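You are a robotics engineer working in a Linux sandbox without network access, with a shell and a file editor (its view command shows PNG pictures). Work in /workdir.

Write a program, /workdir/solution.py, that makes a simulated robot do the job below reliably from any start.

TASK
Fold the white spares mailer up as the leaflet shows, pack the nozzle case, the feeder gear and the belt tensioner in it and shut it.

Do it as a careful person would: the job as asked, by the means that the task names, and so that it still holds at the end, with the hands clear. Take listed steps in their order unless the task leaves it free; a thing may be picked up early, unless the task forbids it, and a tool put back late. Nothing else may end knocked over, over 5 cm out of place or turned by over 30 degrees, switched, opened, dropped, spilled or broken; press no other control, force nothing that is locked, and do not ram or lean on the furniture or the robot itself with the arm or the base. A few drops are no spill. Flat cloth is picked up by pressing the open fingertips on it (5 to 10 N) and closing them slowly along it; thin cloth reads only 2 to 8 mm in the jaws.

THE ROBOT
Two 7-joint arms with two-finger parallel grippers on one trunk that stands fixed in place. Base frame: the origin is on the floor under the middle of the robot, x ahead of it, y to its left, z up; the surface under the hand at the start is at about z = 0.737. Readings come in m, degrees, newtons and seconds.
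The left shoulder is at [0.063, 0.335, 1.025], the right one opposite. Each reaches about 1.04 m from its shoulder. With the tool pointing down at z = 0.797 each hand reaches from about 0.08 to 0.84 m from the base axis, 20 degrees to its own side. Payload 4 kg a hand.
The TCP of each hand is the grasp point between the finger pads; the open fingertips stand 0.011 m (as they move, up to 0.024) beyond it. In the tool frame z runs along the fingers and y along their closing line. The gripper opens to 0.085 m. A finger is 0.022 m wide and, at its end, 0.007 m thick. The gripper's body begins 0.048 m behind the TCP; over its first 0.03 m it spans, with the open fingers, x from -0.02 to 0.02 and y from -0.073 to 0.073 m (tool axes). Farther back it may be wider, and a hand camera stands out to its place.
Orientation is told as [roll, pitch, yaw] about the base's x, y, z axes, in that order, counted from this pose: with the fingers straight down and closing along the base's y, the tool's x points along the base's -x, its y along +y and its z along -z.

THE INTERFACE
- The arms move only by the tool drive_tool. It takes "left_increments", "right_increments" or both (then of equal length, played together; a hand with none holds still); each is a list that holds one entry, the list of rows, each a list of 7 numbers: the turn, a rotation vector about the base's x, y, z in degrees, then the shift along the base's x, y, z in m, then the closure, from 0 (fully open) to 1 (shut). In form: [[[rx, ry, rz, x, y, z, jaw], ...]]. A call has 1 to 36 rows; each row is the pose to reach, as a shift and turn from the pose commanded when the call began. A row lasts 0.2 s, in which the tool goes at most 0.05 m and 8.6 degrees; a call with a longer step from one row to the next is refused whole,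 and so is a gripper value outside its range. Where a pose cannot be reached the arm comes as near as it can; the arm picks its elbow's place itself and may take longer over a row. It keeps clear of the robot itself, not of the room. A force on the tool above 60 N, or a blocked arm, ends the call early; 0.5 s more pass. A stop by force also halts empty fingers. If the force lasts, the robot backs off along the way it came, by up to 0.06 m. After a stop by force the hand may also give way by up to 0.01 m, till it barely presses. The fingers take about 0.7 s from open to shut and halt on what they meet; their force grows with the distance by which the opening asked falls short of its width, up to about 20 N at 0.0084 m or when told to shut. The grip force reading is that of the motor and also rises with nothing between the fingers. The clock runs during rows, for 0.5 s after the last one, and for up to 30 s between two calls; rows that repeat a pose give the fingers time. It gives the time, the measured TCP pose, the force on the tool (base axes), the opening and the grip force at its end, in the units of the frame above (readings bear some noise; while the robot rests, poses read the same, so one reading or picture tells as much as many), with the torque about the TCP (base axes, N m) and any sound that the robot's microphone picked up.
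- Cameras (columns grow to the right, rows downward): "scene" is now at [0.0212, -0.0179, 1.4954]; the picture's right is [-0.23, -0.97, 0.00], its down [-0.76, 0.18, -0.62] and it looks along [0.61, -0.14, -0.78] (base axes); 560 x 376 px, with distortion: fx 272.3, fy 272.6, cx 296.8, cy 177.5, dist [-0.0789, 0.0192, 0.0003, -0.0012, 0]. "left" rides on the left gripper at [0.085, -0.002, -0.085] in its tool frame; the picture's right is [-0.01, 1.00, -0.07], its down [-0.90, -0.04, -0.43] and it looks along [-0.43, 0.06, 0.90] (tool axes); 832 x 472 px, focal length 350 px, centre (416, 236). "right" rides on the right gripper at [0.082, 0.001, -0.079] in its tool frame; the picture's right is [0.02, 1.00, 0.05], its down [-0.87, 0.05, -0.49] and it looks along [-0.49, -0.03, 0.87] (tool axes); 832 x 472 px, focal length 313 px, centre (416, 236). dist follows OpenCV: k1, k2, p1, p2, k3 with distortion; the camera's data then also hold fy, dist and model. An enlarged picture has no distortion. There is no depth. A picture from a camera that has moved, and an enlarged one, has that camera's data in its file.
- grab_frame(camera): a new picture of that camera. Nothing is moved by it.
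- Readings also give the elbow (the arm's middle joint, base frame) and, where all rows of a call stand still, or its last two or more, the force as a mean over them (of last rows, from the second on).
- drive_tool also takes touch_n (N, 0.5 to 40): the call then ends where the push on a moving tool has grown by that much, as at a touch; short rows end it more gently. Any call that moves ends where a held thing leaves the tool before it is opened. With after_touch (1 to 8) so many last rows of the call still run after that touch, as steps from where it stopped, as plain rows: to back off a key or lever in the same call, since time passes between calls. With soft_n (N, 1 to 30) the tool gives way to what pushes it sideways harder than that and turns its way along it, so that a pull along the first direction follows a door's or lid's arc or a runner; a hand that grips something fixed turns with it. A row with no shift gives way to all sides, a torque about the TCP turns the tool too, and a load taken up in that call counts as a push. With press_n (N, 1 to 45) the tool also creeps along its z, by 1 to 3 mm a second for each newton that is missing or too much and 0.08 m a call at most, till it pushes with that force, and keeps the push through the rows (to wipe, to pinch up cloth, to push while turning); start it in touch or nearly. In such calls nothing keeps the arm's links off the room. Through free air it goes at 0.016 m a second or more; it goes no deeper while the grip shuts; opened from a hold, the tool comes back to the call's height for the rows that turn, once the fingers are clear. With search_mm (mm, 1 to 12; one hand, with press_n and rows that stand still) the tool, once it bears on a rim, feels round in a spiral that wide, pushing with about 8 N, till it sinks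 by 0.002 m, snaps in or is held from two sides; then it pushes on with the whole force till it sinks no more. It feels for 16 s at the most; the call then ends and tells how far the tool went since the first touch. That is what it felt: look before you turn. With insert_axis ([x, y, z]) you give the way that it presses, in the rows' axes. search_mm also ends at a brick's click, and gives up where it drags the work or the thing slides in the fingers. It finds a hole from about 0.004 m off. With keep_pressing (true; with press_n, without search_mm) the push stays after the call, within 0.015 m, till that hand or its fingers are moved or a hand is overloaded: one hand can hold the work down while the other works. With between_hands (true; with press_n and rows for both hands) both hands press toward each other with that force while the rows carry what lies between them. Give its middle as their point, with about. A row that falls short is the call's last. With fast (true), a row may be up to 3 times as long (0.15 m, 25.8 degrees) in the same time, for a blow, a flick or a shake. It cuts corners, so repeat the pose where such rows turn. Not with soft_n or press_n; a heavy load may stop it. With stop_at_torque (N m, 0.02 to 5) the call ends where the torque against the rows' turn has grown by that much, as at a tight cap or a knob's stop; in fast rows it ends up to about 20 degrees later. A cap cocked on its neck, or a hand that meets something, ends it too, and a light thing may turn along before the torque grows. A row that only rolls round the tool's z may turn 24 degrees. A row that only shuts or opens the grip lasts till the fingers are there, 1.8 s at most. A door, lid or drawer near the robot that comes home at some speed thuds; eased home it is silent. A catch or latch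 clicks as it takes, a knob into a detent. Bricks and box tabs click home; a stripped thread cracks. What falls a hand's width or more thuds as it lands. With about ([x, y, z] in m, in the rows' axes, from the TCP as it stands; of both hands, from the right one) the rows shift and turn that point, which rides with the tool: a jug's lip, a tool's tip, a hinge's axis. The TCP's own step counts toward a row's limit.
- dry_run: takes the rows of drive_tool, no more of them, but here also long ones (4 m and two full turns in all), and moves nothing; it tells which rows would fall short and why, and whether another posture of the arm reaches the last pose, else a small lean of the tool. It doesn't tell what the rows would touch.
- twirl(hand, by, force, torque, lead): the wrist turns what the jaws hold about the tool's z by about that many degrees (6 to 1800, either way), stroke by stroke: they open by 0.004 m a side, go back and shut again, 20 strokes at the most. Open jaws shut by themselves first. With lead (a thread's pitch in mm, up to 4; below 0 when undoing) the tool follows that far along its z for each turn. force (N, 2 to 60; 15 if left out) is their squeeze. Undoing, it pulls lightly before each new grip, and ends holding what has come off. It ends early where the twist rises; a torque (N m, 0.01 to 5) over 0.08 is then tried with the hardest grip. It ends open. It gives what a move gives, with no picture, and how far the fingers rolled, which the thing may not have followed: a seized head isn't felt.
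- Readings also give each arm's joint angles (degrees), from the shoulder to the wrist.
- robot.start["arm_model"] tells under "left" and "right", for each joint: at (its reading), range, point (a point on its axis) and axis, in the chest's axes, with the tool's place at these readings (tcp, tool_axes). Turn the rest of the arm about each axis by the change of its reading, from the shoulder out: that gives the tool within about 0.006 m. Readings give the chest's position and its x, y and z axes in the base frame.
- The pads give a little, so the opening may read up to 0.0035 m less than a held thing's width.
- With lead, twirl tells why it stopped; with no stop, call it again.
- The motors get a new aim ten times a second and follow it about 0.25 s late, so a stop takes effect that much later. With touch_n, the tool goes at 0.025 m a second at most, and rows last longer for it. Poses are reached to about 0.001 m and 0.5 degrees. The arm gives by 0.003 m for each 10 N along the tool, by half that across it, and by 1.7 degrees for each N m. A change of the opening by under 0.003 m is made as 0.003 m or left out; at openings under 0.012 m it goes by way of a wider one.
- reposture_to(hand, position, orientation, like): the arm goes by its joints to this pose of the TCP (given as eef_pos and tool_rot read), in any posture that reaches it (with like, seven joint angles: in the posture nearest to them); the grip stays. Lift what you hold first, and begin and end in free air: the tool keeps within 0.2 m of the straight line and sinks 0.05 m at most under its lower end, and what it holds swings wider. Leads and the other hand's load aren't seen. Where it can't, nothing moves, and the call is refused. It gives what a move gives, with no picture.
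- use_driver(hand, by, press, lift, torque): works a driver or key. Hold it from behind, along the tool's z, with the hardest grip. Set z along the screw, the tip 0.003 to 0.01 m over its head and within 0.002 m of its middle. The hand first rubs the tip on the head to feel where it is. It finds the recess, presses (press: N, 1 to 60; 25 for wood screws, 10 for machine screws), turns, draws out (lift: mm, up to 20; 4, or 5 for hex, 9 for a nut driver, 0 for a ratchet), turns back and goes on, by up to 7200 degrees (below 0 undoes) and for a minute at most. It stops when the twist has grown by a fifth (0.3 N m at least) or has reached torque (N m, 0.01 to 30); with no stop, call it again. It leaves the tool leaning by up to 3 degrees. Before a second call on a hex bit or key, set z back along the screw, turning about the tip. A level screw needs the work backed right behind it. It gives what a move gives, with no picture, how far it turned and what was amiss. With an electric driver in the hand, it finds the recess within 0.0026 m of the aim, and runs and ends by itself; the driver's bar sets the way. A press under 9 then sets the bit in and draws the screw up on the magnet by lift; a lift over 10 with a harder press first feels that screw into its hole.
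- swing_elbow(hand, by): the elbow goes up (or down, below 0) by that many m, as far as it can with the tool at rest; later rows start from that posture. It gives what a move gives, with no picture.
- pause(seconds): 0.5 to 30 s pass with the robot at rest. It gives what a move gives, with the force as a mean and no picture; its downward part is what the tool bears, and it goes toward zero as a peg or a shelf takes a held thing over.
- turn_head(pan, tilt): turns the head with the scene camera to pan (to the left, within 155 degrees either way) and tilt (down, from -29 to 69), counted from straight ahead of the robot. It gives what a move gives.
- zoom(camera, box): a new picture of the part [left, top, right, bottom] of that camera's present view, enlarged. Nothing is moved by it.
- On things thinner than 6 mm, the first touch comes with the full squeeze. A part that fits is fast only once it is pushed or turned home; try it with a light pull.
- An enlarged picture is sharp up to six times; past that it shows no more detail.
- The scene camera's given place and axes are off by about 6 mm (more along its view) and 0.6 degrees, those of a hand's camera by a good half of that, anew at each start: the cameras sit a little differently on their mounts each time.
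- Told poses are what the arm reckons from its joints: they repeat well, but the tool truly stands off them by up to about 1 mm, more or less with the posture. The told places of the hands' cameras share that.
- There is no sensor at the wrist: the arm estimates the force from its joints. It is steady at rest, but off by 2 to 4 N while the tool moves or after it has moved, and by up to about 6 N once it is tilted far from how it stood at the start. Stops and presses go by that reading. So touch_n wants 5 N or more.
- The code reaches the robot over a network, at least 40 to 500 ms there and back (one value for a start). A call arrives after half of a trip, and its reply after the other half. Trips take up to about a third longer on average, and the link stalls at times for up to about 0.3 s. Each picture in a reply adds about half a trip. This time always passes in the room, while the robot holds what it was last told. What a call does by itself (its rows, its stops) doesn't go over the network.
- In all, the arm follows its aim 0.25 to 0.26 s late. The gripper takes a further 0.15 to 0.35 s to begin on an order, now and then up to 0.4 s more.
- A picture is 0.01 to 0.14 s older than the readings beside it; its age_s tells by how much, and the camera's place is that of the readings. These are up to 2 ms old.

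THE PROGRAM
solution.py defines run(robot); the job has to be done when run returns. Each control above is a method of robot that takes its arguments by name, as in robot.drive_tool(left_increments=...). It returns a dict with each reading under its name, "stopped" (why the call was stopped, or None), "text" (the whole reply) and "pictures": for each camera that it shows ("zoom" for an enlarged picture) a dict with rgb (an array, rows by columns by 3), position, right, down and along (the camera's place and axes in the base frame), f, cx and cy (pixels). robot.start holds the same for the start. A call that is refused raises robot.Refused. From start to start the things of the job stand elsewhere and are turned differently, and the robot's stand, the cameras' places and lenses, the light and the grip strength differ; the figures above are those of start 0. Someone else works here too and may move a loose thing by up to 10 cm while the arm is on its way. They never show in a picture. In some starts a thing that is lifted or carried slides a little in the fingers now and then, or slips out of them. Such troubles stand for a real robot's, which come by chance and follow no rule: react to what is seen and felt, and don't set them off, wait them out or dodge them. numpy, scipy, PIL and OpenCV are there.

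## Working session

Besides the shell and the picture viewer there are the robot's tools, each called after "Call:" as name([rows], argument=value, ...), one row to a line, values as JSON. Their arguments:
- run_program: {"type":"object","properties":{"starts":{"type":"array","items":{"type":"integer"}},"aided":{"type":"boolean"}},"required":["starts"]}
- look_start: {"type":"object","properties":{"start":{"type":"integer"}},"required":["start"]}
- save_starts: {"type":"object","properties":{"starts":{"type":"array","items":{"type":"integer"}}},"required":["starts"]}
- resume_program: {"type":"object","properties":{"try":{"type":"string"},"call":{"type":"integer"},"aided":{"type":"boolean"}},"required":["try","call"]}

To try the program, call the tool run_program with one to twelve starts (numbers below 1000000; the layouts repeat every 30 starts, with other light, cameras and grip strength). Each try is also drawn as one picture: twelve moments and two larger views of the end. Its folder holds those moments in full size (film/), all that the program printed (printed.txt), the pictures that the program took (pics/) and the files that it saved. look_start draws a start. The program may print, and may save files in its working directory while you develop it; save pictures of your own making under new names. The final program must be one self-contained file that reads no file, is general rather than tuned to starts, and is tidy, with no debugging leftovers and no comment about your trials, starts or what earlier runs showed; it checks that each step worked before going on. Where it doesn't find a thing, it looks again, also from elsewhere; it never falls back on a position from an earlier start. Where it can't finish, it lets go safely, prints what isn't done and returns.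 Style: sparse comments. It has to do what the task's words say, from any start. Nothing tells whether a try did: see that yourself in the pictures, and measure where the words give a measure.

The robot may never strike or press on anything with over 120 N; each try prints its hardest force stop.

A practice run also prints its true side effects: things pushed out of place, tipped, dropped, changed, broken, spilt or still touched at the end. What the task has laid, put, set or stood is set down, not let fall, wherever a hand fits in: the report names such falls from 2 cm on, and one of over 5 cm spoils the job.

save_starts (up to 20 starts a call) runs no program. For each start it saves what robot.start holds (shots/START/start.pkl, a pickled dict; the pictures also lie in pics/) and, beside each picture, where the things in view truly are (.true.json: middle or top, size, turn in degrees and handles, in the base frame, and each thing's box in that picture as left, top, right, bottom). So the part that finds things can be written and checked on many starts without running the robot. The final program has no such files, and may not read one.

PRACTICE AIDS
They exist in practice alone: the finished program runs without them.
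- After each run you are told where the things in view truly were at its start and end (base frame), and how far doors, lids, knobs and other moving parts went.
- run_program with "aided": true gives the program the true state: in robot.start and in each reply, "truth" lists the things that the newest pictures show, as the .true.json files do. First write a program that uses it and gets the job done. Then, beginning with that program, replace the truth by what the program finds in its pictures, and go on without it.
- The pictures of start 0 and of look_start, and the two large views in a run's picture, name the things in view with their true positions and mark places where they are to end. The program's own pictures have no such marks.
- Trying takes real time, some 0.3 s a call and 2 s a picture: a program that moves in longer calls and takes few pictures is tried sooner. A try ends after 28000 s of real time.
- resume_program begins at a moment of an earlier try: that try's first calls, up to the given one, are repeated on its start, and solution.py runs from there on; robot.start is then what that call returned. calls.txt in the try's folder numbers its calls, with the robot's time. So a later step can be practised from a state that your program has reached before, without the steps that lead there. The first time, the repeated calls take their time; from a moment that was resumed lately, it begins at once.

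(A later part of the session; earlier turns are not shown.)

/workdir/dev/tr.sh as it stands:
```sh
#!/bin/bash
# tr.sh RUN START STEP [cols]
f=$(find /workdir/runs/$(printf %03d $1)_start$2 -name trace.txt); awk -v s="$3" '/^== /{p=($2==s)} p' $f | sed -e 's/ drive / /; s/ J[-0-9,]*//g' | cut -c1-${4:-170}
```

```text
truly, at the end (base frame, m): white spares mailer middle [0.536, 0.001, 0.736], turned -89.0 degrees; white spares mailer right wall top middle [0.537, -0.089, 0.805], turned to 90.2 degrees (shut 90.0, open 0.0); white spares mailer left wall top middle [0.535, 0.091, 0.805], turned to 87.9 degrees (shut 90.0, open 0.0); white spares mailer right front ear middle [0.508, -0.089, 0.77], turned to 89.5 degrees (shut 90.0, open 0.0); white spares mailer right outer wall middle [0.537, -0.092, 0.771], turned to 89.6 degrees (shut 90.0, open 0.0); white spares mailer left outer wall middle [0.535, 0.095, 0.771], turned to 89.6 degrees (shut 90.0, open 0.0); white spares mailer left front ear middle [0.506, 0.091, 0.77], turned to 89.4 degrees (shut 90.0, open 0.0); white spares mailer right inner wall middle [0.537, -0.085, 0.772], turned to 89.2 degrees (shut 90.0, open 0.0); white spares mailer right lid wing middle [0.539, -0.079, 0.778], turned to 94.2 degrees (shut 90.0, open 0.0); white spares mailer left inner wall middle [0.535, 0.087, 0.772], turned to 91.5 degrees (shut 90.0, open 0.0); white spares mailer left lid wing middle [0.537, 0.081, 0.778], turned to 93.9 degrees (shut 90.0, open 0.0); white spares mailer lid middle [0.536, 0.001, 0.803], turned to 91.6 degrees (shut 90.0, open 0.0); white spares mailer front wall middle [0.484, 0.0, 0.77], turned to 89.3 degrees (shut 90.0, open 0.0); white spares mailer tuck flap middle [0.487, 0.001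, 0.77], turned to 88.0 degrees (shut 90.0, open 0.0); white spares mailer back wall middle [0.587, 0.002, 0.771], turned to 91.1 degrees (shut 90.0, open 0.0)
truly, parts that move: white spares mailer left inner wall turns from 90 (shut) to 0 (open) degrees: -0 at the start, -0 to 110.6 on the way, 91.5 at the end; white spares mailer left wall top turns from 90 (shut) to 0 (open) degrees: -0 at the start, -0.6 to 88.4 on the way, 87.9 at the end; white spares mailer left outer wall turns from 90 (shut) to 0 (open) degrees: -0 at the start, -0 to 90.3 on the way, 89.6 at the end; white spares mailer left front ear turns from 90 (shut) to 0 (open) degrees: -0 at the start, -12.4 to 150.6 on the way, 89.4 at the end; white spares mailer right front ear turns from 90 (shut) to 0 (open) degrees: -0 at the start, -12.4 to 151.3 on the way, 89.5 at the end; white spares mailer left back ear turns from 90 (shut) to 0 (open) degrees: 0 at the start, -17.8 to 152.8 on the way, 89.5 at the end; white spares mailer right wall top turns from 90 (shut) to 0 (open) degrees: -0 at the start, -0 to 90.3 on the way, 90.2 at the end; white spares mailer right inner wall turns from 90 (shut) to 0 (open) degrees: -0 at the start, -0 to 108.6 on the way, 89.2 at the end
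The mailer is folded, packed and shut.
t763 Fmax 37

start 55: the program ran to its end; ended at 811 s after 373 calls; force stops 0; side effects: none; picture: runs/049_start55/film.png
truly, at the start (base frame, m): white spares mailer middle [0.526, 0.091, 0.748], turned -91.0 degrees; nozzle case middle [0.496, -0.236, 0.755], turned 129.0 degrees; white spares mailer inside top [0.53, 0.091, 0.749], turned -91.0 degrees; feeder gear middle [0.718, -0.269, 0.754], turned 144.0 degrees; belt tensioner middle [0.628, 0.45, 0.755], turned 125.0 degrees; white spares mailer right inner wall middle [0.522, -0.112, 0.748], turned to -0.0 degrees (shut 90.0, open 0.0); white spares mailer right wall top middle [0.522, -0.075, 0.748], turned to -0.0 degrees (shut 90.0, open 0.0); white spares mailer left outer wall middle [0.529, 0.219, 0.748], turned to -0.0 degrees (shut 90.0, open 0.0); white spares mailer left wall top middle [0.53, 0.257, 0.748], turned to -0.0 degrees (shut 90.0, open 0.0); white spares mailer right outer wall middle [0.523, -0.037, 0.748], turned to -0.0 degrees (shut 90.0, open 0.0); white spares mailer left front ear middle [0.444, 0.205, 0.748], turned to -0.0 degrees (shut 90.0, open 0.0); white spares mailer left inner wall middle [0.53, 0.294, 0.748], turned to -0.0 degrees (shut 90.0, open 0.0); white spares mailer right front ear middle [0.439, -0.02, 0.748], turned to -0.0 degrees (shut 90.0, open 0.0); white spares mailer left back ear middle [0.613, 0.202, 0.748], turned to 0.0 degrees (shut 90.0, open 0.0); white spares mailer right back ear middle [0.608, -0.024, 0.748], turned to 0.0 degrees (shut 90.0, open 0.0); white spares mailer front wall middle [0.44, 0.093, 0.748], turned to -0.0 degrees (shut 90.0, open 0.0)
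truly, at the end (base frame, m): white spares mailer middle [0.543, 0.0, 0.748], turned -90.0 degrees; white spares mailer right wall top middle [0.544, -0.09, 0.817], turned to 90.1 degrees (shut 90.0, open 0.0); white spares mailer left wall top middle [0.543, 0.09, 0.817], turned to 88.3 degrees (shut 90.0, open 0.0); white spares mailer right front ear middle [0.515, -0.09, 0.781], turned to 89.5 degrees (shut 90.0, open 0.0); white spares mailer right outer wall middle [0.544, -0.094, 0.783], turned to 89.6 degrees (shut 90.0, open 0.0); white spares mailer left outer wall middle [0.543, 0.094, 0.783], turned to 89.6 degrees (shut 90.0, open 0.0); white spares mailer left front ear middle [0.514, 0.09, 0.781], turned to 89.4 degrees (shut 90.0, open 0.0); white spares mailer right inner wall middle [0.544, -0.086, 0.783], turned to 89.3 degrees (shut 90.0, open 0.0); white spares mailer right lid wing middle [0.546, -0.08, 0.79], turned to 94.6 degrees (shut 90.0, open 0.0); white spares mailer left inner wall middle [0.543, 0.086, 0.783], turned to 91.1 degrees (shut 90.0, open 0.0); white spares mailer left lid wing middle [0.545, 0.08, 0.79], turned to 93.7 degrees (shut 90.0, open 0.0); white spares mailer lid middle [0.544, 0.0, 0.815], turned to 91.3 degrees (shut 90.0, open 0.0); white spares mailer front wall middle [0.491, 0.0, 0.782], turned to 89.3 degrees (shut 90.0, open 0.0); white spares mailer tuck flap middle [0.494, 0.0, 0.782], turned to 88.3 degrees (shut 90.0, open 0.0); white spares mailer back wall middle [0.594, 0.0, 0.783], turned to 91.1 degrees (shut 90.0, open 0.0)
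truly, parts that move: white spares mailer right inner wall turns from 90 (shut) to 0 (open) degrees: -0 at the start, -0 to 109.3 on the way, 89.3 at the end; white spares mailer right wall top turns from 90 (shut) to 0 (open) degrees: -0 at the start, -0 to 90.9 on the way, 90.1 at the end; white spares mailer left outer wall turns from 90 (shut) to 0 (open) degrees: -0 at the start, -0 to 90.3 on the way, 89.6 at the end; white spares mailer left wall top turns from 90 (shut) to 0 (open) degrees: -0 at the start, -0.6 to 88.7 on the way, 88.3 at the end; white spares mailer right outer wall turns from 90 (shut) to 0 (open) degrees: -0 at the start, -0 to 90.2 on the way, 89.6 at the end; white spares mailer left front ear turns from 90 (shut) to 0 (open) degrees: -0 at the start, -12 to 152.4 on the way, 89.4 at the end; white spares mailer left inner wall turns from 90 (shut) to 0 (open) degrees: -0 at the start, -0 to 110.6 on the way, 91.1 at the end; white spares mailer right front ear turns from 90 (shut) to 0 (open) degrees: -0 at the start, -12 to 149.7 on the way, 89.5 at the end
The mailer is folded, packed and shut.
t810 Fmax 33

start 57: the program ran to its end; ended at 757 s after 353 calls; force stops 0; side effects: none; picture: runs/049_start57/film.png
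truly, at the start (base frame, m): white spares mailer middle [0.639, -0.118, 0.744], turned -73.0 degrees; nozzle case middle [0.691, 0.166, 0.751], turned 172.0 degrees; white spares mailer inside top [0.643, -0.116, 0.746], turned -73.0 degrees; feeder gear middle [0.713, -0.474, 0.752], turned -65.0 degrees; belt tensioner middle [0.497, -0.48, 0.751], turned -85.0 degrees; white spares mailer right front ear middle [0.591, -0.25, 0.744], turned to -0.0 degrees (shut 90.0, open 0.0); white spares mailer left inner wall middle [0.581, 0.076, 0.744], turned to -0.0 degrees (shut 90.0, open 0.0); white spares mailer left front ear middle [0.526, -0.034, 0.744], turned to -0.0 degrees (shut 90.0, open 0.0); white spares mailer left wall top middle [0.591, 0.041, 0.744], turned to -0.0 degrees (shut 90.0, open 0.0); white spares mailer left outer wall middle [0.602, 0.005, 0.744], turned to -0.0 degrees (shut 90.0, open 0.0); white spares mailer front wall middle [0.557, -0.142, 0.744], turned to 0.0 degrees (shut 90.0, open 0.0); white spares mailer right wall top middle [0.688, -0.276, 0.744], turned to -0.0 degrees (shut 90.0, open 0.0); white spares mailer right outer wall middle [0.677, -0.24, 0.744], turned to -0.0 degrees (shut 90.0, open 0.0); white spares mailer right inner wall middle [0.698, -0.312, 0.744], turned to -0.0 degrees (shut 90.0, open 0.0); white spares mailer left back ear middle [0.688, 0.015, 0.744], turned to 0.0 degrees (shut 90.0, open 0.0)
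truly, at the end (base frame, m): white spares mailer middle [0.589, 0.0, 0.744], turned -90.0 degrees; white spares mailer left wall top middle [0.589, 0.09, 0.814], turned to 86.5 degrees (shut 90.0, open 0.0); white spares mailer right wall top middle [0.589, -0.09, 0.814], turned to 89.8 degrees (shut 90.0, open 0.0); white spares mailer left outer wall middle [0.589, 0.094, 0.779], turned to 89.6 degrees (shut 90.0, open 0.0); white spares mailer left front ear middle [0.56, 0.09, 0.778], turned to 89.4 degrees (shut 90.0, open 0.0); white spares mailer right front ear middle [0.56, -0.09, 0.778], turned to 89.4 degrees (shut 90.0, open 0.0); white spares mailer right outer wall middle [0.589, -0.094, 0.779], turned to 89.6 degrees (shut 90.0, open 0.0); white spares mailer left inner wall middle [0.589, 0.086, 0.78], turned to 92.9 degrees (shut 90.0, open 0.0); white spares mailer left lid wing middle [0.591, 0.081, 0.786], turned to 92.7 degrees (shut 90.0, open 0.0); white spares mailer right inner wall middle [0.589, -0.086, 0.78], turned to 89.6 degrees (shut 90.0, open 0.0); white spares mailer right lid wing middle [0.591, -0.08, 0.786], turned to 94.7 degrees (shut 90.0, open 0.0); white spares mailer lid middle [0.589, 0.0, 0.811], turned to 91.5 degrees (shut 90.0, open 0.0); white spares mailer front wall middle [0.537, 0.0, 0.779], turned to 89.3 degrees (shut 90.0, open 0.0); white spares mailer tuck flap middle [0.54, 0.0, 0.778], turned to 88.1 degrees (shut 90.0, open 0.0); white spares mailer back wall middle [0.64, 0.0, 0.779], turned to 91.1 degrees (shut 90.0, open 0.0)
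truly, parts that move: white spares mailer right front ear turns from 90 (shut) to 0 (open) degrees: -0 at the start, -11 to 150.4 on the way, 89.4 at the end; white spares mailer left inner wall turns from 90 (shut) to 0 (open) degrees: -0 at the start, -0 to 106.7 on the way, 92.9 at the end; white spares mailer left front ear turns from 90 (shut) to 0 (open) degrees: -0 at the start, -11 to 149.9 on the way, 89.4 at the end; white spares mailer left wall top turns from 90 (shut) to 0 (open) degrees: -0 at the start, -0.4 to 87 on the way, 86.5 at the end; white spares mailer left outer wall turns from 90 (shut) to 0 (open) degrees: -0 at the start, -0 to 90.3 on the way, 89.6 at the end; white spares mailer front wall turns from 90 (shut) to 0 (open) degrees: 0 at the start, 0 to 140.4 on the way, 89.3 at the end; white spares mailer right wall top turns from 90 (shut) to 0 (open) degrees: -0 at the start, -0 to 90 on the way, 89.8 at the end; white spares mailer right outer wall turns from 90 (shut) to 0 (open) degrees: -0 at the start, -0 to 90.1 on the way, 89.6 at the end
The mailer is folded, packed and shut.
t756 Fmax 30

start 58: the program ran to its end; ended at 792 s after 388 calls; force stops 0; side effects: none; picture: runs/049_start58/film.png
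truly, at the start (base frame, m): white spares mailer middle [0.609, 0.212, 0.747], turned -83.0 degrees; nozzle case middle [0.474, 0.388, 0.754], turned 113.0 degrees; white spares mailer inside top [0.613, 0.212, 0.748], turned -83.0 degrees; feeder gear middle [0.549, -0.224, 0.754], turned -100.0 degrees; belt tensioner middle [0.666, -0.075, 0.754], turned -6.0 degrees; white spares mailer left front ear middle [0.513, 0.314, 0.747], turned to -0.0 degrees (shut 90.0, open 0.0); white spares mailer left wall top middle [0.59, 0.376, 0.747], turned to -0.0 degrees (shut 90.0, open 0.0); white spares mailer left outer wall middle [0.595, 0.339, 0.747], turned to -0.0 degrees (shut 90.0, open 0.0); white spares mailer left inner wall middle [0.586, 0.413, 0.747], turned to -0.0 degrees (shut 90.0, open 0.0); white spares mailer front wall middle [0.524, 0.202, 0.747], turned to 0.0 degrees (shut 90.0, open 0.0); white spares mailer left back ear middle [0.681, 0.333, 0.747], turned to 0.0 degrees (shut 90.0, open 0.0); white spares mailer back wall middle [0.695, 0.222, 0.747], turned to -0.0 degrees (shut 90.0, open 0.0); white spares mailer left lid wing middle [0.766, 0.338, 0.747], turned to 0.0 degrees (shut 90.0, open 0.0); white spares mailer right front ear middle [0.538, 0.09, 0.747], turned to -0.0 degrees (shut 90.0, open 0.0); white spares mailer right inner wall middle [0.633, 0.01, 0.747], turned to -0.0 degrees (shut 90.0, open 0.0); white spares mailer right wall top middle [0.629, 0.047, 0.747], turned to -0.0 degrees (shut 90.0, open 0.0)
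truly, at the end (base frame, m): white spares mailer middle [0.548, -0.001, 0.747], turned -89.0 degrees; white spares mailer right wall top middle [0.549, -0.091, 0.816], turned to 90.4 degrees (shut 90.0, open 0.0); white spares mailer left wall top middle [0.546, 0.089, 0.816], turned to 88.5 degrees (shut 90.0, open 0.0); white spares mailer right front ear middle [0.52, -0.092, 0.78], turned to 89.5 degrees (shut 90.0, open 0.0); white spares mailer right outer wall middle [0.549, -0.095, 0.782], turned to 89.6 degrees (shut 90.0, open 0.0); white spares mailer left outer wall middle [0.546, 0.092, 0.782], turned to 89.6 degrees (shut 90.0, open 0.0); white spares mailer left front ear middle [0.517, 0.089, 0.78], turned to 89.4 degrees (shut 90.0, open 0.0); white spares mailer right inner wall middle [0.549, -0.087, 0.782], turned to 89.0 degrees (shut 90.0, open 0.0); white spares mailer right lid wing middle [0.551, -0.081, 0.789], turned to 94.3 degrees (shut 90.0, open 0.0); white spares mailer left inner wall middle [0.546, 0.085, 0.782], turned to 90.9 degrees (shut 90.0, open 0.0); white spares mailer left lid wing middle [0.548, 0.079, 0.789], turned to 94.0 degrees (shut 90.0, open 0.0); white spares mailer lid middle [0.548, -0.001, 0.814], turned to 91.0 degrees (shut 90.0, open 0.0); white spares mailer tuck flap middle [0.499, -0.002, 0.781], turned to 88.7 degrees (shut 90.0, open 0.0); white spares mailer front wall middle [0.496, -0.002, 0.781], turned to 89.3 degrees (shut 90.0, open 0.0); white spares mailer back wall middle [0.598, 0.0, 0.782], turned to 91.0 degrees (shut 90.0, open 0.0)
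truly, parts that move: white spares mailer left front ear turns from 90 (shut) to 0 (open) degrees: -0 at the start, -11.3 to 149.7 on the way, 89.4 at the end; white spares mailer left wall top turns from 90 (shut) to 0 (open) degrees: -0 at the start, -0.6 to 89 on the way, 88.5 at the end; white spares mailer left outer wall turns from 90 (shut) to 0 (open) degrees: -0 at the start, -0 to 90.3 on the way, 89.6 at the end; white spares mailer left inner wall turns from 90 (shut) to 0 (open) degrees: -0 at the start, -0 to 110.5 on the way, 90.9 at the end; white spares mailer front wall turns from 90 (shut) to 0 (open) degrees: 0 at the start, 0 to 140.5 on the way, 89.3 at the end; white spares mailer left back ear turns from 90 (shut) to 0 (open) degrees: 0 at the start, -19.3 to 152.8 on the way, 89.5 at the end; white spares mailer back wall turns from 90 (shut) to 0 (open) degrees: -0 at the start, -0 to 145 on the way, 91 at the end; white spares mailer left lid wing turns from 90 (shut) to 0 (open) degrees: 0 at the start, 0 to 160.2 on the way, 94 at the end
The mailer is folded, packed and shut.
t792 Fmax 33

start 64: the program ran to its end; ended at 831 s after 380 calls; force stops 0; side effects: none; picture: runs/049_start64/film.png
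truly, at the start (base frame, m): white spares mailer middle [0.627, -0.115, 0.742], turned -74.0 degrees; nozzle case middle [0.552, -0.482, 0.748], turned 135.0 degrees; white spares mailer inside top [0.631, -0.114, 0.744], turned -74.0 degrees; feeder gear middle [0.661, 0.259, 0.749], turned 85.0 degrees; belt tensioner middle [0.722, -0.423, 0.748], turned 39.0 degrees; white spares mailer left inner wall middle [0.572, 0.08, 0.742], turned to -0.0 degrees (shut 90.0, open 0.0); white spares mailer left wall top middle [0.582, 0.045, 0.742], turned to -0.0 degrees (shut 90.0, open 0.0); white spares mailer left outer wall middle [0.592, 0.008, 0.742], turned to -0.0 degrees (shut 90.0, open 0.0); white spares mailer left front ear middle [0.515, -0.029, 0.742], turned to -0.0 degrees (shut 90.0, open 0.0); white spares mailer left back ear middle [0.677, 0.017, 0.742], turned to 0.0 degrees (shut 90.0, open 0.0); white spares mailer right front ear middle [0.576, -0.246, 0.742], turned to -0.0 degrees (shut 90.0, open 0.0); white spares mailer front wall middle [0.544, -0.138, 0.742], turned to 0.0 degrees (shut 90.0, open 0.0); white spares mailer left lid wing middle [0.761, 0.035, 0.742], turned to 0.0 degrees (shut 90.0, open 0.0); white spares mailer right outer wall middle [0.662, -0.238, 0.742], turned to -0.0 degrees (shut 90.0, open 0.0); white spares mailer right wall top middle [0.672, -0.274, 0.742], turned to -0.0 degrees (shut 90.0, open 0.0); white spares mailer right inner wall middle [0.682, -0.31, 0.742], turned to -0.0 degrees (shut 90.0, open 0.0)
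truly, at the end (base frame, m): white spares mailer middle [0.563, 0.003, 0.742], turned -91.0 degrees; white spares mailer left wall top middle [0.563, 0.093, 0.811], turned to 86.0 degrees (shut 90.0, open 0.0); white spares mailer right wall top middle [0.562, -0.087, 0.811], turned to 89.8 degrees (shut 90.0, open 0.0); white spares mailer left outer wall middle [0.563, 0.097, 0.777], turned to 89.6 degrees (shut 90.0, open 0.0); white spares mailer right outer wall middle [0.562, -0.09, 0.777], turned to 89.6 degrees (shut 90.0, open 0.0); white spares mailer right front ear middle [0.533, -0.087, 0.775], turned to 89.5 degrees (shut 90.0, open 0.0); white spares mailer left front ear middle [0.535, 0.094, 0.775], turned to 89.5 degrees (shut 90.0, open 0.0); white spares mailer left inner wall middle [0.563, 0.09, 0.778], turned to 93.3 degrees (shut 90.0, open 0.0); white spares mailer right inner wall middle [0.562, -0.083, 0.778], turned to 89.6 degrees (shut 90.0, open 0.0); white spares mailer right lid wing middle [0.565, -0.077, 0.784], turned to 93.7 degrees (shut 90.0, open 0.0); white spares mailer left lid wing middle [0.567, 0.081, 0.784], turned to 98.6 degrees (shut 90.0, open 0.0); white spares mailer lid middle [0.564, 0.003, 0.809], turned to 92.3 degrees (shut 90.0, open 0.0); white spares mailer tuck flap middle [0.514, 0.004, 0.777], turned to 87.2 degrees (shut 90.0, open 0.0); white spares mailer front wall middle [0.511, 0.004, 0.776], turned to 90.7 degrees (shut 90.0, open 0.0); white spares mailer back wall middle [0.614, 0.003, 0.777], turned to 89.8 degrees (shut 90.0, open 0.0)
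truly, parts that move: white spares mailer left inner wall turns from 90 (shut) to 0 (open) degrees: -0 at the start, -0 to 109.7 on the way, 93.3 at the end; white spares mailer left wall top turns from 90 (shut) to 0 (open) degrees: -0 at the start, -0.5 to 86.9 on the way, 86 at the end; white spares mailer left outer wall turns from 90 (shut) to 0 (open) degrees: -0 at the start, -0 to 90.3 on the way, 89.6 at the end; white spares mailer left front ear turns from 90 (shut) to 0 (open) degrees: -0 at the start, -14.3 to 151 on the way, 89.5 at the end; white spares mailer left back ear turns from 90 (shut) to 0 (open) degrees: 0 at the start, -20.7 to 153.9 on the way, 89.5 at the end; white spares mailer right front ear turns from 90 (shut) to 0 (open) degrees: -0 at the start, -14.3 to 150.6 on the way, 89.5 at the end; white spares mailer front wall turns from 90 (shut) to 0 (open) degrees: 0 at the start, 0 to 141.9 on the way, 90.7 at the end; white spares mailer left lid wing turns from 90 (shut) to 0 (open) degrees: 0 at the start, 0 to 168.4 on the way, 98.6 at the end
The mailer is folded, packed and shut.
t830 Fmax 32

start 65: the program ran to its end; ended at 193 s after 104 calls; force stops 0; side effects: none; picture: runs/049_start65/film.png
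truly, at the start (base frame, m): white spares mailer middle [0.585, 0.013, 0.74], turned -129.0 degrees; nozzle case middle [0.801, -0.233, 0.746], turned -172.0 degrees; white spares mailer inside top [0.588, 0.011, 0.741], turned -129.0 degrees; feeder gear middle [0.641, -0.285, 0.746], turned -118.0 degrees; belt tensioner middle [0.587, 0.323, 0.746], turned 124.0 degrees; white spares mailer left front ear middle [0.591, 0.154, 0.74], turned to -0.0 degrees (shut 90.0, open 0.0); white spares mailer right inner wall middle [0.457, -0.144, 0.74], turned to -0.0 degrees (shut 90.0, open 0.0); white spares mailer right wall top middle [0.48, -0.115, 0.74], turned to -0.0 degrees (shut 90.0, open 0.0); white spares mailer front wall middle [0.519, 0.067, 0.74], turned to 0.0 degrees (shut 90.0, open 0.0); white spares mailer right outer wall middle [0.504, -0.086, 0.74], turned to -0.0 degrees (shut 90.0, open 0.0); white spares mailer right front ear middle [0.448, -0.02, 0.74], turned to -0.0 degrees (shut 90.0, open 0.0); white spares mailer left outer wall middle [0.666, 0.112, 0.74], turned to -0.0 degrees (shut 90.0, open 0.0); white spares mailer right back ear middle [0.579, -0.128, 0.74], turned to 0.0 degrees (shut 90.0, open 0.0); white spares mailer left wall top middle [0.69, 0.142, 0.74], turned to -0.0 degrees (shut 90.0, open 0.0); white spares mailer left inner wall middle [0.714, 0.17, 0.74], turned to -0.0 degrees (shut 90.0, open 0.0); white spares mailer right lid wing middle [0.649, -0.177, 0.74], turned to 0.0 degrees (shut 90.0, open 0.0)
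truly, at the end (base frame, m): white spares mailer middle [0.536, -0.001, 0.74], turned -92.0 degrees; nozzle case middle [0.719, -0.391, 0.746], turned -172.0 degrees; white spares mailer inside top [0.54, -0.001, 0.741], turned -92.0 degrees; feeder gear middle [0.608, -0.346, 0.746], turned -118.0 degrees; belt tensioner middle [0.6, 0.346, 0.746], turned 124.0 degrees; white spares mailer front wall middle [0.48, 0.001, 0.774], turned to 82.7 degrees (shut 90.0, open 0.0); white spares mailer left front ear middle [0.484, 0.114, 0.772], turned to -0.8 degrees (shut 90.0, open 0.0); white spares mailer right front ear middle [0.477, -0.112, 0.772], turned to -0.8 degrees (shut 90.0, open 0.0); white spares mailer right inner wall middle [0.53, -0.203, 0.74], turned to 0.0 degrees (shut 90.0, open 0.0); white spares mailer right wall top middle [0.531, -0.167, 0.74], turned to 0.0 degrees (shut 90.0, open 0.0); white spares mailer left outer wall middle [0.541, 0.127, 0.74], turned to 0.0 degrees (shut 90.0, open 0.0); white spares mailer right outer wall middle [0.532, -0.129, 0.74], turned to 0.0 degrees (shut 90.0, open 0.0); white spares mailer left wall top middle [0.542, 0.165, 0.74], turned to 0.0 degrees (shut 90.0, open 0.0); white spares mailer back wall middle [0.622, -0.004, 0.74], turned to 0.0 degrees (shut 90.0, open 0.0); white spares mailer left back ear middle [0.625, 0.109, 0.74], turned to 0.0 degrees (shut 90.0, open 0.0); white spares mailer left inner wall middle [0.543, 0.202, 0.74], turned to 0.0 degrees (shut 90.0, open 0.0)
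truly, parts that move: white spares mailer left front ear turns from 90 (shut) to 0 (open) degrees: -0 at the start, -12.3 to -0 on the way, -0.8 at the end; white spares mailer right inner wall turns from 90 (shut) to 0 (open) degrees: -0 at the start, -0 to -0 on the way, 0 at the end; white spares mailer right wall top turns from 90 (shut) to 0 (open) degrees: -0 at the start, -0 to -0 on the way, 0 at the end; white spares mailer front wall turns from 90 (shut) to 0 (open) degrees: 0 at the start, 0 to 141 on the way, 82.7 at the end; white spares mailer right outer wall turns from 90 (shut) to 0 (open) degrees: -0 at the start, -0 to -0 on the way, 0 at the end; white spares mailer right front ear turns from 90 (shut) to 0 (open) degrees: -0 at the start, -12.3 to -0 on the way, -0.8 at the end; white spares mailer left outer wall turns from 90 (shut) to 0 (open) degrees: -0 at the start, -0 to -0 on the way, 0 at the end; white spares mailer right back ear turns from 90 (shut) to 0 (open) degrees: 0 at the start, 0 to 0 on the way, 0 at the end
step 4 t185 Trouble("the front wall isn't between the fingers")
Stopped: the front wall isn't between the fingers. Not done: fold up the back wall; fold in the right ears; fold in the left ears; lock the left side wall; lock the right side wall; pack the spares; fold the tuck flap; fold in the right wing; fold in the left wing; shut the lid.
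t193 Fmax 23

start 62: the program ran to its end; ended at 863 s after 390 calls; force stops 0; side effects: none; picture: runs/049_start62/film.png
truly, at the start (base frame, m): white spares mailer middle [0.724, -0.113, 0.745], turned 74.0 degrees; nozzle case middle [0.529, -0.271, 0.752], turned 51.0 degrees; white spares mailer inside top [0.721, -0.112, 0.747], turned 74.0 degrees; feeder gear middle [0.741, 0.185, 0.751], turned -35.0 degrees; belt tensioner middle [0.422, -0.341, 0.752], turned 13.0 degrees; white spares mailer left inner wall middle [0.67, -0.308, 0.745], turned to -0.0 degrees (shut 90.0, open 0.0); white spares mailer left lid wing middle [0.532, -0.171, 0.745], turned to 0.0 degrees (shut 90.0, open 0.0); white spares mailer left back ear middle [0.613, -0.199, 0.745], turned to 0.0 degrees (shut 90.0, open 0.0); white spares mailer left wall top middle [0.68, -0.273, 0.745], turned to -0.0 degrees (shut 90.0, open 0.0); white spares mailer tuck flap middle [0.482, -0.046, 0.745], turned to -0.0 degrees (shut 90.0, open 0.0); white spares mailer left outer wall middle [0.69, -0.236, 0.745], turned to -0.0 degrees (shut 90.0, open 0.0); white spares mailer right lid wing middle [0.589, 0.036, 0.745], turned to 0.0 degrees (shut 90.0, open 0.0); white spares mailer lid middle [0.56, -0.067, 0.745], turned to -0.0 degrees (shut 90.0, open 0.0); white spares mailer left front ear middle [0.776, -0.244, 0.745], turned to -0.0 degrees (shut 90.0, open 0.0); white spares mailer back wall middle [0.641, -0.09, 0.745], turned to -0.0 degrees (shut 90.0, open 0.0); white spares mailer right back ear middle [0.673, 0.018, 0.745], turned to 0.0 degrees (shut 90.0, open 0.0)
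truly, at the end (base frame, m): white spares mailer middle [0.547, -0.001, 0.745], turned -90.0 degrees; white spares mailer right wall top middle [0.547, -0.091, 0.814], turned to 90.2 degrees (shut 90.0, open 0.0); white spares mailer left wall top middle [0.548, 0.089, 0.814], turned to 88.2 degrees (shut 90.0, open 0.0); white spares mailer right front ear middle [0.518, -0.091, 0.778], turned to 89.5 degrees (shut 90.0, open 0.0); white spares mailer right outer wall middle [0.547, -0.094, 0.78], turned to 89.6 degrees (shut 90.0, open 0.0); white spares mailer left outer wall middle [0.548, 0.093, 0.78], turned to 89.6 degrees (shut 90.0, open 0.0); white spares mailer left front ear middle [0.519, 0.09, 0.778], turned to 89.4 degrees (shut 90.0, open 0.0); white spares mailer right inner wall middle [0.547, -0.087, 0.781], turned to 89.2 degrees (shut 90.0, open 0.0); white spares mailer left inner wall middle [0.548, 0.086, 0.781], turned to 91.2 degrees (shut 90.0, open 0.0); white spares mailer left lid wing middle [0.55, 0.08, 0.787], turned to 93.8 degrees (shut 90.0, open 0.0); white spares mailer right lid wing middle [0.549, -0.081, 0.787], turned to 94.8 degrees (shut 90.0, open 0.0); white spares mailer lid middle [0.548, -0.001, 0.812], turned to 91.6 degrees (shut 90.0, open 0.0); white spares mailer front wall middle [0.495, 0.0, 0.779], turned to 89.4 degrees (shut 90.0, open 0.0); white spares mailer tuck flap middle [0.498, 0.0, 0.779], turned to 88.1 degrees (shut 90.0, open 0.0); white spares mailer back wall middle [0.598, -0.001, 0.78], turned to 91.0 degrees (shut 90.0, open 0.0)
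truly, parts that move: white spares mailer left inner wall turns from 90 (shut) to 0 (open) degrees: -0 at the start, -0 to 110.5 on the way, 91.2 at the end; white spares mailer left lid wing turns from 90 (shut) to 0 (open) degrees: 0 at the start, 0 to 159.6 on the way, 93.8 at the end; white spares mailer left back ear turns from 90 (shut) to 0 (open) degrees: 0 at the start, -18.8 to 154.2 on the way, 89.5 at the end; white spares mailer left wall top turns from 90 (shut) to 0 (open) degrees: -0 at the start, -0.6 to 88.5 on the way, 88.2 at the end; white spares mailer tuck flap turns from 90 (shut) to 0 (open) degrees: -0 at the start, -0 to 118.8 on the way, 88.1 at the end; white spares mailer left outer wall turns from 90 (shut) to 0 (open) degrees: -0 at the start, -0 to 90.4 on the way, 89.6 at the end; white spares mailer right lid wing turns from 90 (shut) to 0 (open) degrees: 0 at the start, -1.1 to 162.4 on the way, 94.8 at the end; white spares mailer lid turns from 90 (shut) to 0 (open) degrees: -0 at the start, -1.4 to 91.6 on the way, 91.6 at the end
The mailer is folded, packed and shut.
t863 Fmax 33

start 56: the program ran to its end; ended at 783 s after 378 calls; force stops 0; side effects: none; picture: runs/049_start56/film.png
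truly, at the start (base frame, m): white spares mailer middle [0.701, -0.011, 0.735], turned 76.0 degrees; nozzle case middle [0.641, 0.293, 0.741], turned 11.0 degrees; white spares mailer inside top [0.697, -0.01, 0.736], turned 76.0 degrees; feeder gear middle [0.563, -0.337, 0.741], turned 119.0 degrees; belt tensioner middle [0.659, -0.307, 0.741], turned 65.0 degrees; white spares mailer right lid wing middle [0.562, 0.135, 0.735], turned to 0.0 degrees (shut 90.0, open 0.0); white spares mailer tuck flap middle [0.457, 0.05, 0.735], turned to -0.0 degrees (shut 90.0, open 0.0); white spares mailer right back ear middle [0.646, 0.119, 0.735], turned to 0.0 degrees (shut 90.0, open 0.0); white spares mailer lid middle [0.536, 0.031, 0.735], turned to -0.0 degrees (shut 90.0, open 0.0); white spares mailer back wall middle [0.617, 0.01, 0.735], turned to -0.0 degrees (shut 90.0, open 0.0); white spares mailer left inner wall middle [0.652, -0.207, 0.735], turned to -0.0 degrees (shut 90.0, open 0.0); white spares mailer left lid wing middle [0.51, -0.074, 0.735], turned to 0.0 degrees (shut 90.0, open 0.0); white spares mailer right outer wall middle [0.732, 0.114, 0.735], turned to -0.0 degrees (shut 90.0, open 0.0); white spares mailer right wall top middle [0.741, 0.15, 0.735], turned to -0.0 degrees (shut 90.0, open 0.0); white spares mailer left back ear middle [0.592, -0.099, 0.735], turned to 0.0 degrees (shut 90.0, open 0.0); white spares mailer left wall top middle [0.661, -0.172, 0.735], turned to -0.0 degrees (shut 90.0, open 0.0)
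truly, at the end (base frame, m): white spares mailer middle [0.596, -0.003, 0.735], turned -90.0 degrees; white spares mailer right wall top middle [0.596, -0.093, 0.804], turned to 89.0 degrees (shut 90.0, open 0.0); white spares mailer left wall top middle [0.597, 0.087, 0.804], turned to 86.6 degrees (shut 90.0, open 0.0); white spares mailer right outer wall middle [0.596, -0.097, 0.77], turned to 89.6 degrees (shut 90.0, open 0.0); white spares mailer right front ear middle [0.567, -0.093, 0.768], turned to 89.5 degrees (shut 90.0, open 0.0); white spares mailer left outer wall middle [0.597, 0.09, 0.77], turned to 89.6 degrees (shut 90.0, open 0.0); white spares mailer left front ear middle [0.567, 0.087, 0.768], turned to 89.5 degrees (shut 90.0, open 0.0); white spares mailer right inner wall middle [0.596, -0.09, 0.77], turned to 90.4 degrees (shut 90.0, open 0.0); white spares mailer right lid wing middle [0.598, -0.083, 0.776], turned to 94.8 degrees (shut 90.0, open 0.0); white spares mailer left inner wall middle [0.597, 0.083, 0.771], turned to 92.7 degrees (shut 90.0, open 0.0); white spares mailer left lid wing middle [0.599, 0.077, 0.776], turned to 93.2 degrees (shut 90.0, open 0.0); white spares mailer lid middle [0.597, -0.003, 0.801], turned to 91.6 degrees (shut 90.0, open 0.0); white spares mailer front wall middle [0.544, -0.003, 0.769], turned to 89.3 degrees (shut 90.0, open 0.0); white spares mailer tuck flap middle [0.547, -0.003, 0.768], turned to 88.0 degrees (shut 90.0, open 0.0); white spares mailer back wall middle [0.647, -0.003, 0.769], turned to 91.1 degrees (shut 90.0, open 0.0)
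truly, parts that move: white spares mailer right lid wing turns from 90 (shut) to 0 (open) degrees: 0 at the start, -1.2 to 162.7 on the way, 94.8 at the end; white spares mailer tuck flap turns from 90 (shut) to 0 (open) degrees: -0 at the start, -0 to 115.8 on the way, 88 at the end; white spares mailer right back ear turns from 90 (shut) to 0 (open) degrees: 0 at the start, -16.3 to 153.3 on the way, 89.5 at the end; white spares mailer lid turns from 90 (shut) to 0 (open) degrees: -0 at the start, -1.4 to 91.6 on the way, 91.6 at the end; white spares mailer back wall turns from 90 (shut) to 0 (open) degrees: -0 at the start, -0 to 143.7 on the way, 91.1 at the end; white spares mailer left inner wall turns from 90 (shut) to 0 (open) degrees: -0 at the start, -0 to 111.2 on the way, 92.7 at the end; white spares mailer left lid wing turns from 90 (shut) to 0 (open) degrees: 0 at the start, 0 to 159.1 on the way, 93.2 at the end; white spares mailer right outer wall turns from 90 (shut) to 0 (open) degrees: -0 at the start, -0 to 90.4 on the way, 89.6 at the end
The mailer is folded, packed and shut.
t783 Fmax 31
```

```bash
cd /workdir && dev/tr.sh 49 65 3 | tail -5 | cut -c1-200; dev/tr.sh 49 65 4 | cut -c1-200; python3 dev/sum.py 49 | cut -c1-220 | head -70
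```

```text
t168 fold_front:1032 R 150,-105,111 w0 F-1,-1,-0 L 33,17,4 w86 F-1,-4,19 | 1,4,2 y1 t0  fw=83 lfe=-1 rfe=-1
t169 fold_front:1033 L 35,14,100 w85 F1,-1,-2 | 0,4,2 y1 t0 
t171 pause view:572 | 0,4,2 y1 t0 
  look t171 #8 ok 298/35 err -1.7,-0.6,0.1 fw=83(83)
t173 fold_front:1035 R 220,-80,151 w0 F-2,-1,-1 | -1,2,2 y-0 t0 
== 4 fold up the back wall
t176 get_under_lid:1042 R 250,-40,170 w0 F-1,-1,0 | -1,2,2 y-0 t0 
t180 hold:1003 L 45,-58,110 w55 F1,1,-2 | -1,2,2 y-0 t0 
t182 pause view:572 | -1,2,2 y-0 t0 
  look t182 #9 ok 299/33 err -1.5,-1.0,0.3
t185 hold:1005 L 35,-52,33 w9 F-0,-1,-1 | -1,4,2 y-0 t0 
!! Trouble("the front wall isn't between the fingers")
t186 give_up:1292 R 249,-41,171 w30 F-0,-2,1 | -1,-1,2 y-0 t0  fw=90
t188 give_up:1293 R 250,-41,260 w30 F0,0,-0 | -1,-1,2 y-0 t0 
t189 give_up:1292 L 35,-52,34 w30 F-0,-0,-1 | -1,-1,2 y-0 t0  fw=83
t193 give_up:1293 L 36,-52,260 w30 F2,0,-1 | -1,-1,2 y-0 t0 
049_start49 calls 8 23 6 8 26 6 8 26 22 52 8 7 11 17 | last  rw=90(94) lw=90(93)
    s6 repost; s8 repost; s12 repost; s12#37 ok 215/28 0.1,3.1,0.1 ; s13 shut:1280 STOP ): the held thing left the tool;
049_start50 calls 8 35 6 8 26 6 8 22 22 52 8 7 11 17 | last  rw=90(95) lt=90(85) li=90(95) lw=90(95)
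    s1 set_aside:951 STOP ): the held thing left the tool;; s8 repost; s12 repost; s13 shut:1280 STOP ): the held thing left the tool;
049_start52 calls 8 23 3 8 26 6 8 26 22 52 8 7 11 17 | last  l=91(92) rw=90(94) lw=90(94)
    s6 repost; s8 repost; s12 repost; s13 shut:1280 STOP ): the held thing left the tool;
049_start55 calls 8 23 3 8 26 6 8 26 22 52 8 7 11 17 | last  l=91(91) rw=90(95) lw=90(94)
    s6 repost; s8 repost; s12 repost; s13 shut:1280 STOP ): the held thing left the tool;
049_start56 calls 8 23 6 8 26 6 8 26 23 52 8 7 11 16 | last  l=91(92) rw=90(95) lt=90(87) lw=90(93)
    s6 repost; s6#18 ok 264/105 0.2,0.9,-0.1 fw=92(82); s8 repost; s8 fold_side:1118 STOP nd): the held thing left the too; s12 repost
049_start57 calls 8 12 3 8 26 6 8 22 22 52 8 7 11 17 | last  fw=93(89) l=91(92) rw=90(95) lt=90(86)
    s6#18 ok 356/85 0.0,0.1,-0.4 lfe=97(88); s8 repost; s10#32 ok 201/42 0.2,3.6,0.4 ; s12 repost; s12#34 ok 176/38 -0.4,3.3,-0.5 ; s13 shut:1280 STOP ): the held thing left the tool;
049_start58 calls 8 35 3 8 26 6 8 26 22 52 8 7 11 16 | last  l=89(91) rw=90(94) lw=90(94)
    s1 set_down:928 STOP d): the held thing left the tool; s1 set_down:928 STOP d): the force on the tool change; s6 repost; s8 repost; s12 repost
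049_start62 calls 8 23 7 8 26 6 8 26 22 59 8 7 11 17 | last  rw=90(95) lw=90(94)
    s6 repost; s8 repost; s8#26 ok 126/16 3.9,2.7,0.3 ; s10#34 ok 197/26 0.7,-3.1,0.3 ; s12 repost; s13 shut:1280 STOP ): the held thing left the tool;
049_start64 calls 8 12 3 8 26 6 8 22 22 63 8 7 18 17 | last  rw=90(94) lt=90(86) li=90(93) lw=90(99)
    s7#20 ok 127/29 4.2,-1.0,-0.2 ; s8 repost; s9 repost; s10#33 ok 174/40 1.1,4.5,0.6 ; s11#34 ok 152/19 1.6,3.3,0.4 ; s12 repost; s12#35 ok 154/60 1.3,3.6,0.4 ; s13 shut:1280 STOP ): the held thing left the tool;; s13#
049_start65 calls 8 34 3 8 7 | last 
    s4 !! Trouble("the front wall isn't between the fingers")
```

```bash
cd /workdir && dev/tr.sh 49 64 12 | grep -v pause | cut -c1-170; dev/tr.sh 49 64 9 | grep -v "pause\|stand_back" | cut -c1-150 | head -60
```

```text
== 12 fold in the left wing
t687 let_go:1014 L 47,-53,34 w50 F1,-0,1 | 3,-1,3 y-0 t0 
t695 let_go:1015 L 250,-40,170 w0 F2,0,0 | 1,2,3 y-2 t0 
t698 repos reposture:325 L 250,-40,170 w0 F2,-1,0 | 1,2,3 y-2 t0 
t700 hold:1003 R 35,-57,109 w56 F0,-0,0 | -2,7,3 y-0 t0  l=-1 t=47
  look t702 #35 ok 154/60 err 1.3,3.6,0.4 fw=84(90) t=44(47) rw=91(94) lo=93(90) lt=90(86) li=90(93)
t705 hold:1005 R 25,-52,34 w3 F-2,0,2 | 4,1,3 y-0 t0 
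  look t705 #36 ok 98/20 err 1.0,1.6,0.2 t=42(47) rw=90(94) lt=90(86) li=90(93)
t710 fold_wing:1243 L 124,130,118 w71 F4,-2,-2 | 1,-1,3 y-0 t0 
t713 fold_wing:1244 L 86,43,118 w71 F1,-1,-2 | 2,-1,4 y-0 t1  lw=88 l=4
t716 fold_wing:1245 L 50,36,118 w44 F3,-3,-3 | 2,-1,3 y-0 t0  lw=135 l=0
t719 fold_wing:1246 L 50,49,118 w16 F4,-2,-2 | 2,-1,3 y-0 t0  lw=159
t726 fold_wing:1248 L 50,36,118 w44 F5,-2,-2 | 2,-1,3 y-0 t0  lw=130
t729 fold_wing:1249 L 150,37,118 w52 F4,-2,-3 | 2,-1,3 y-0 t0  bw=87 lw=90
t736 fold_wing:1250 L 250,-40,170 w0 F2,-0,0 | 2,-1,3 y-0 t0 
  look t738 #37 ok 113/38 err 0.6,-0.9,0.7 rw=90(94) li=90(93)
t747 fold_wing:1243 L 125,130,118 w70 F3,-1,-4 | -1,-1,3 y-1 t0 
t750 fold_wing:1244 L 86,43,118 w70 F4,-2,-2 | -1,-1,3 y-1 t0  lw=92
t754 fold_wing:1245 L 50,36,118 w46 F4,-2,-2 | -1,-1,3 y-1 t0  lw=130
t756 fold_wing:1246 L 50,52,118 w10 F3,-3,-1 | -1,-1,3 y-1 t0  lw=168
t764 fold_wing:1248 L 50,37,119 w44 F3,-2,-2 | -1,-1,3 y-1 t0  lw=132
t767 fold_wing:1249 L 151,36,119 w52 F5,-2,-3 | -1,-1,3 y-1 t0  lw=99
t774 fold_wing:1250 L 250,-40,170 w0 F1,-1,-0 | -1,-1,3 y-1 t0 
  look t775 #38 ok 142/40 err 0.8,-1.5,0.5 rw=90(94) li=90(93)
== 9 pack the spares
t465 let_go:1014 L 50,-55,35 w50 F1,-1,-0 | 1,-1,3 y1 t0 
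t470 let_go:1015 L 250,-40,170 w0 F3,0,2 | 1,-1,3 y1 t0 
  spare feeder gear scene#52 [597.4 342.3] 0 39x37 err [ 2.4 -2.7] 5
  look t473 #24 ok 169/20 err 1.3,-0.0,-0.4 lt=90(86) li=90(93)
t478 pick:906 L 344,42,110 w64 F-0,1,1 | -0,-1,3 y0 t0 
  spare feeder gear left#54 [594.6 346.1] 140 41x41 err [-0.4  1.1] -35
t481 pick:906 L 347,40,110 w66 F1,2,0 | -0,-1,3 y0 t0 
t482 pick:915 L 348,40,32 w66 F-1,1,1 | -0,-1,3 y0 t0 
t484 pick:916 L 348,39,6 w66 F-0,1,1 | -0,-1,3 y0 t0 
t486 pick:917 L 348,40,7 w43 F1,1,1 | -0,-1,3 y0 t0 
t491 stow:1172 L 250,-19,41 w43 F0,0,2 | -0,-1,3 y0 t0 
  look t491 #25 ok 167/21 err 1.4,0.1,-0.4 lt=90(86) li=90(93)
t494 stow:1176 L -12,23,95 w43 F-1,-0,2 | 0,-1,3 y0 t0 
t495 set_down:927 L -12,22,34 w43 F1,-0,2 | 0,-1,3 y0 t0 
t498 set_down:928 L -12,23,10 w43 F1,1,1 | 0,-1,3 y0 t0 
t499 set_down:929 L -11,23,10 w51 F0,0,2 | 0,-1,3 y0 t0 
t500 set_down:930 L -11,22,45 w51 F1,-0,1 | 0,-1,3 y0 t0 
t502 stow:1180 L -0,-1,110 w0 F-0,0,2 | 0,-1,3 y0 t0 
  spare feeder gear left#56 [578.1 -13.6] 32 41x40 err [ 4.1 -0.6] -32
t505 push_aside:1187 L 26,20,45 w0 F0,-1,1 | 0,-1,3 y0 t0 
t507 push_aside:1188 L 25,20,11 w0 F0,-0,2 | 0,-1,3 y0 t0 
t509 push_aside:1189 L -18,20,11 w0 F1,0,1 | 0,-1,3 y0 t0 
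t510 push_aside:1190 L 1,20,51 w0 F0,1,1 | 0,-1,3 y0 t0 
t515 put_in:1212 L 251,-41,171 w0 F3,-1,0 | 0,-1,3 y0 t0 
  spare nozzle case scene#57 [ 553.5 -478.8] 45 60x43 err [1.5 3.2] 0
  look t518 #26 ok 167/23 err 1.5,-0.2,-0.4 lt=90(86) li=90(93)
t524 pick:906 R 478,4,110 w69 F1,-1,-0 | -0,-1,3 y0 t0 
  spare nozzle case right#59 [ 553.1 -480.1] 45 62x42 err [1.1 1.9] 0
t526 pick:906 R 479,4,110 w69 F1,-1,-0 | -0,-1,3 y0 t0 
t527 pick:915 R 479,4,32 w69 F1,0,-1 | -0,-1,3 y0 t0 
t529 pick:916 R 479,3,6 w69 F-0,-0,0 | -0,-1,3 y0 t0 
t531 pick:917 R 479,4,6 w43 F-0,-0,0 | -0,-1,3 y0 t0 
t534 stow:1172 R 250,-18,40 w43 F1,1,-0 | -0,-1,3 y0 t0 
  look t534 #27 ok 166/21 err 1.2,-0.3,-0.4 li=90(93)
t537 stow:1176 R -15,-5,94 w43 F-0,-0,0 | -0,-1,3 y0 t0 
t538 set_down:927 R -16,-4,33 w43 F-1,1,-0 | -0,-1,3 y0 t0 
t540 set_down:928 R -14,-4,10 w43 F0,1,1 | -0,-1,3 y0 t0 
t542 set_down:929 R -15,-4,10 w51 F-0,1,1 | -0,-1,3 y0 t0 
t543 set_down:930 R -14,-4,45 w51 F-1,0,0 | -0,-1,3 y0 t0 
t545 stow:1180 R 0,-1,110 w0 F1,0,-0 | -0,-1,3 y0 t0 
  spare nozzle case right#61 [552.   13.8] 90 61x44 err [4.  1.8] 1
t547 push_aside:1187 R 21,-13,45 w0 F-0,1,0 | -0,-1,3 y0 t0 
t550 push_aside:1188 R 22,-13,11 w0 F0,1,-0 | -0,-1,3 y0 t0 
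t551 push_aside:1189 R -13,-14,11 w0 F1,0,-1 | -0,-1,3 y0 t0 
t552 push_aside:1190 R 1,-14,50 w0 F0,-0,-1 | -0,-1,3 y0 t0 
t557 put_in:1212 R 251,-40,170 w0 F0,0,0 | -0,-1,3 y0 t0 
  spare belt tensioner scene#62 [ 722.  -420.3] 129 66x26 err [0.  2.7] -0
  look t560 #28 ok 166/25 err 1.5,0.1,-0.4 lt=90(86)
t564 pick:906 R 418,173,110 w53 F1,1,2 | 0,-1,3 y0 t0 
  spare belt tensioner right#64 [ 721.9 -420.9] 129 61x29 err [-0.1  2.1] -0
t567 pick:906 R 419,172,110 w56 F1,1,1 | 0,-1,3 y0 t0 
t568 pick:915 R 419,173,32 w56 F0,0,-2 | 0,-1,3 y0 t0 
t570 pick:916 R 418,172,3 w56 F-0,1,-2 | 0,-1,3 y0 t0 
t572 pick:917 R 419,172,3 w28 F-0,1,-2 | 0,-1,3 y0 t0 
t574 set_aside:951 R 344,49,41 w28 F1,1,-0 | 0,-1,3 y0 t0 
t575 set_down:927 R 344,49,27 w28 F2,1,-0 | 0,-1,3 y0 t0 
t577 set_down:928 R 344,49,4 w28 F1,1,0 | 0,-1,3 y0 t0 
t579 set_down:929 R 344,50,4 w35 F1,1,1 | 0,-1,3 y0 t0 
t580 set_down:930 R 344,49,45 w35 F0,1,-1 | 0,-1,3 y0 t0 
```

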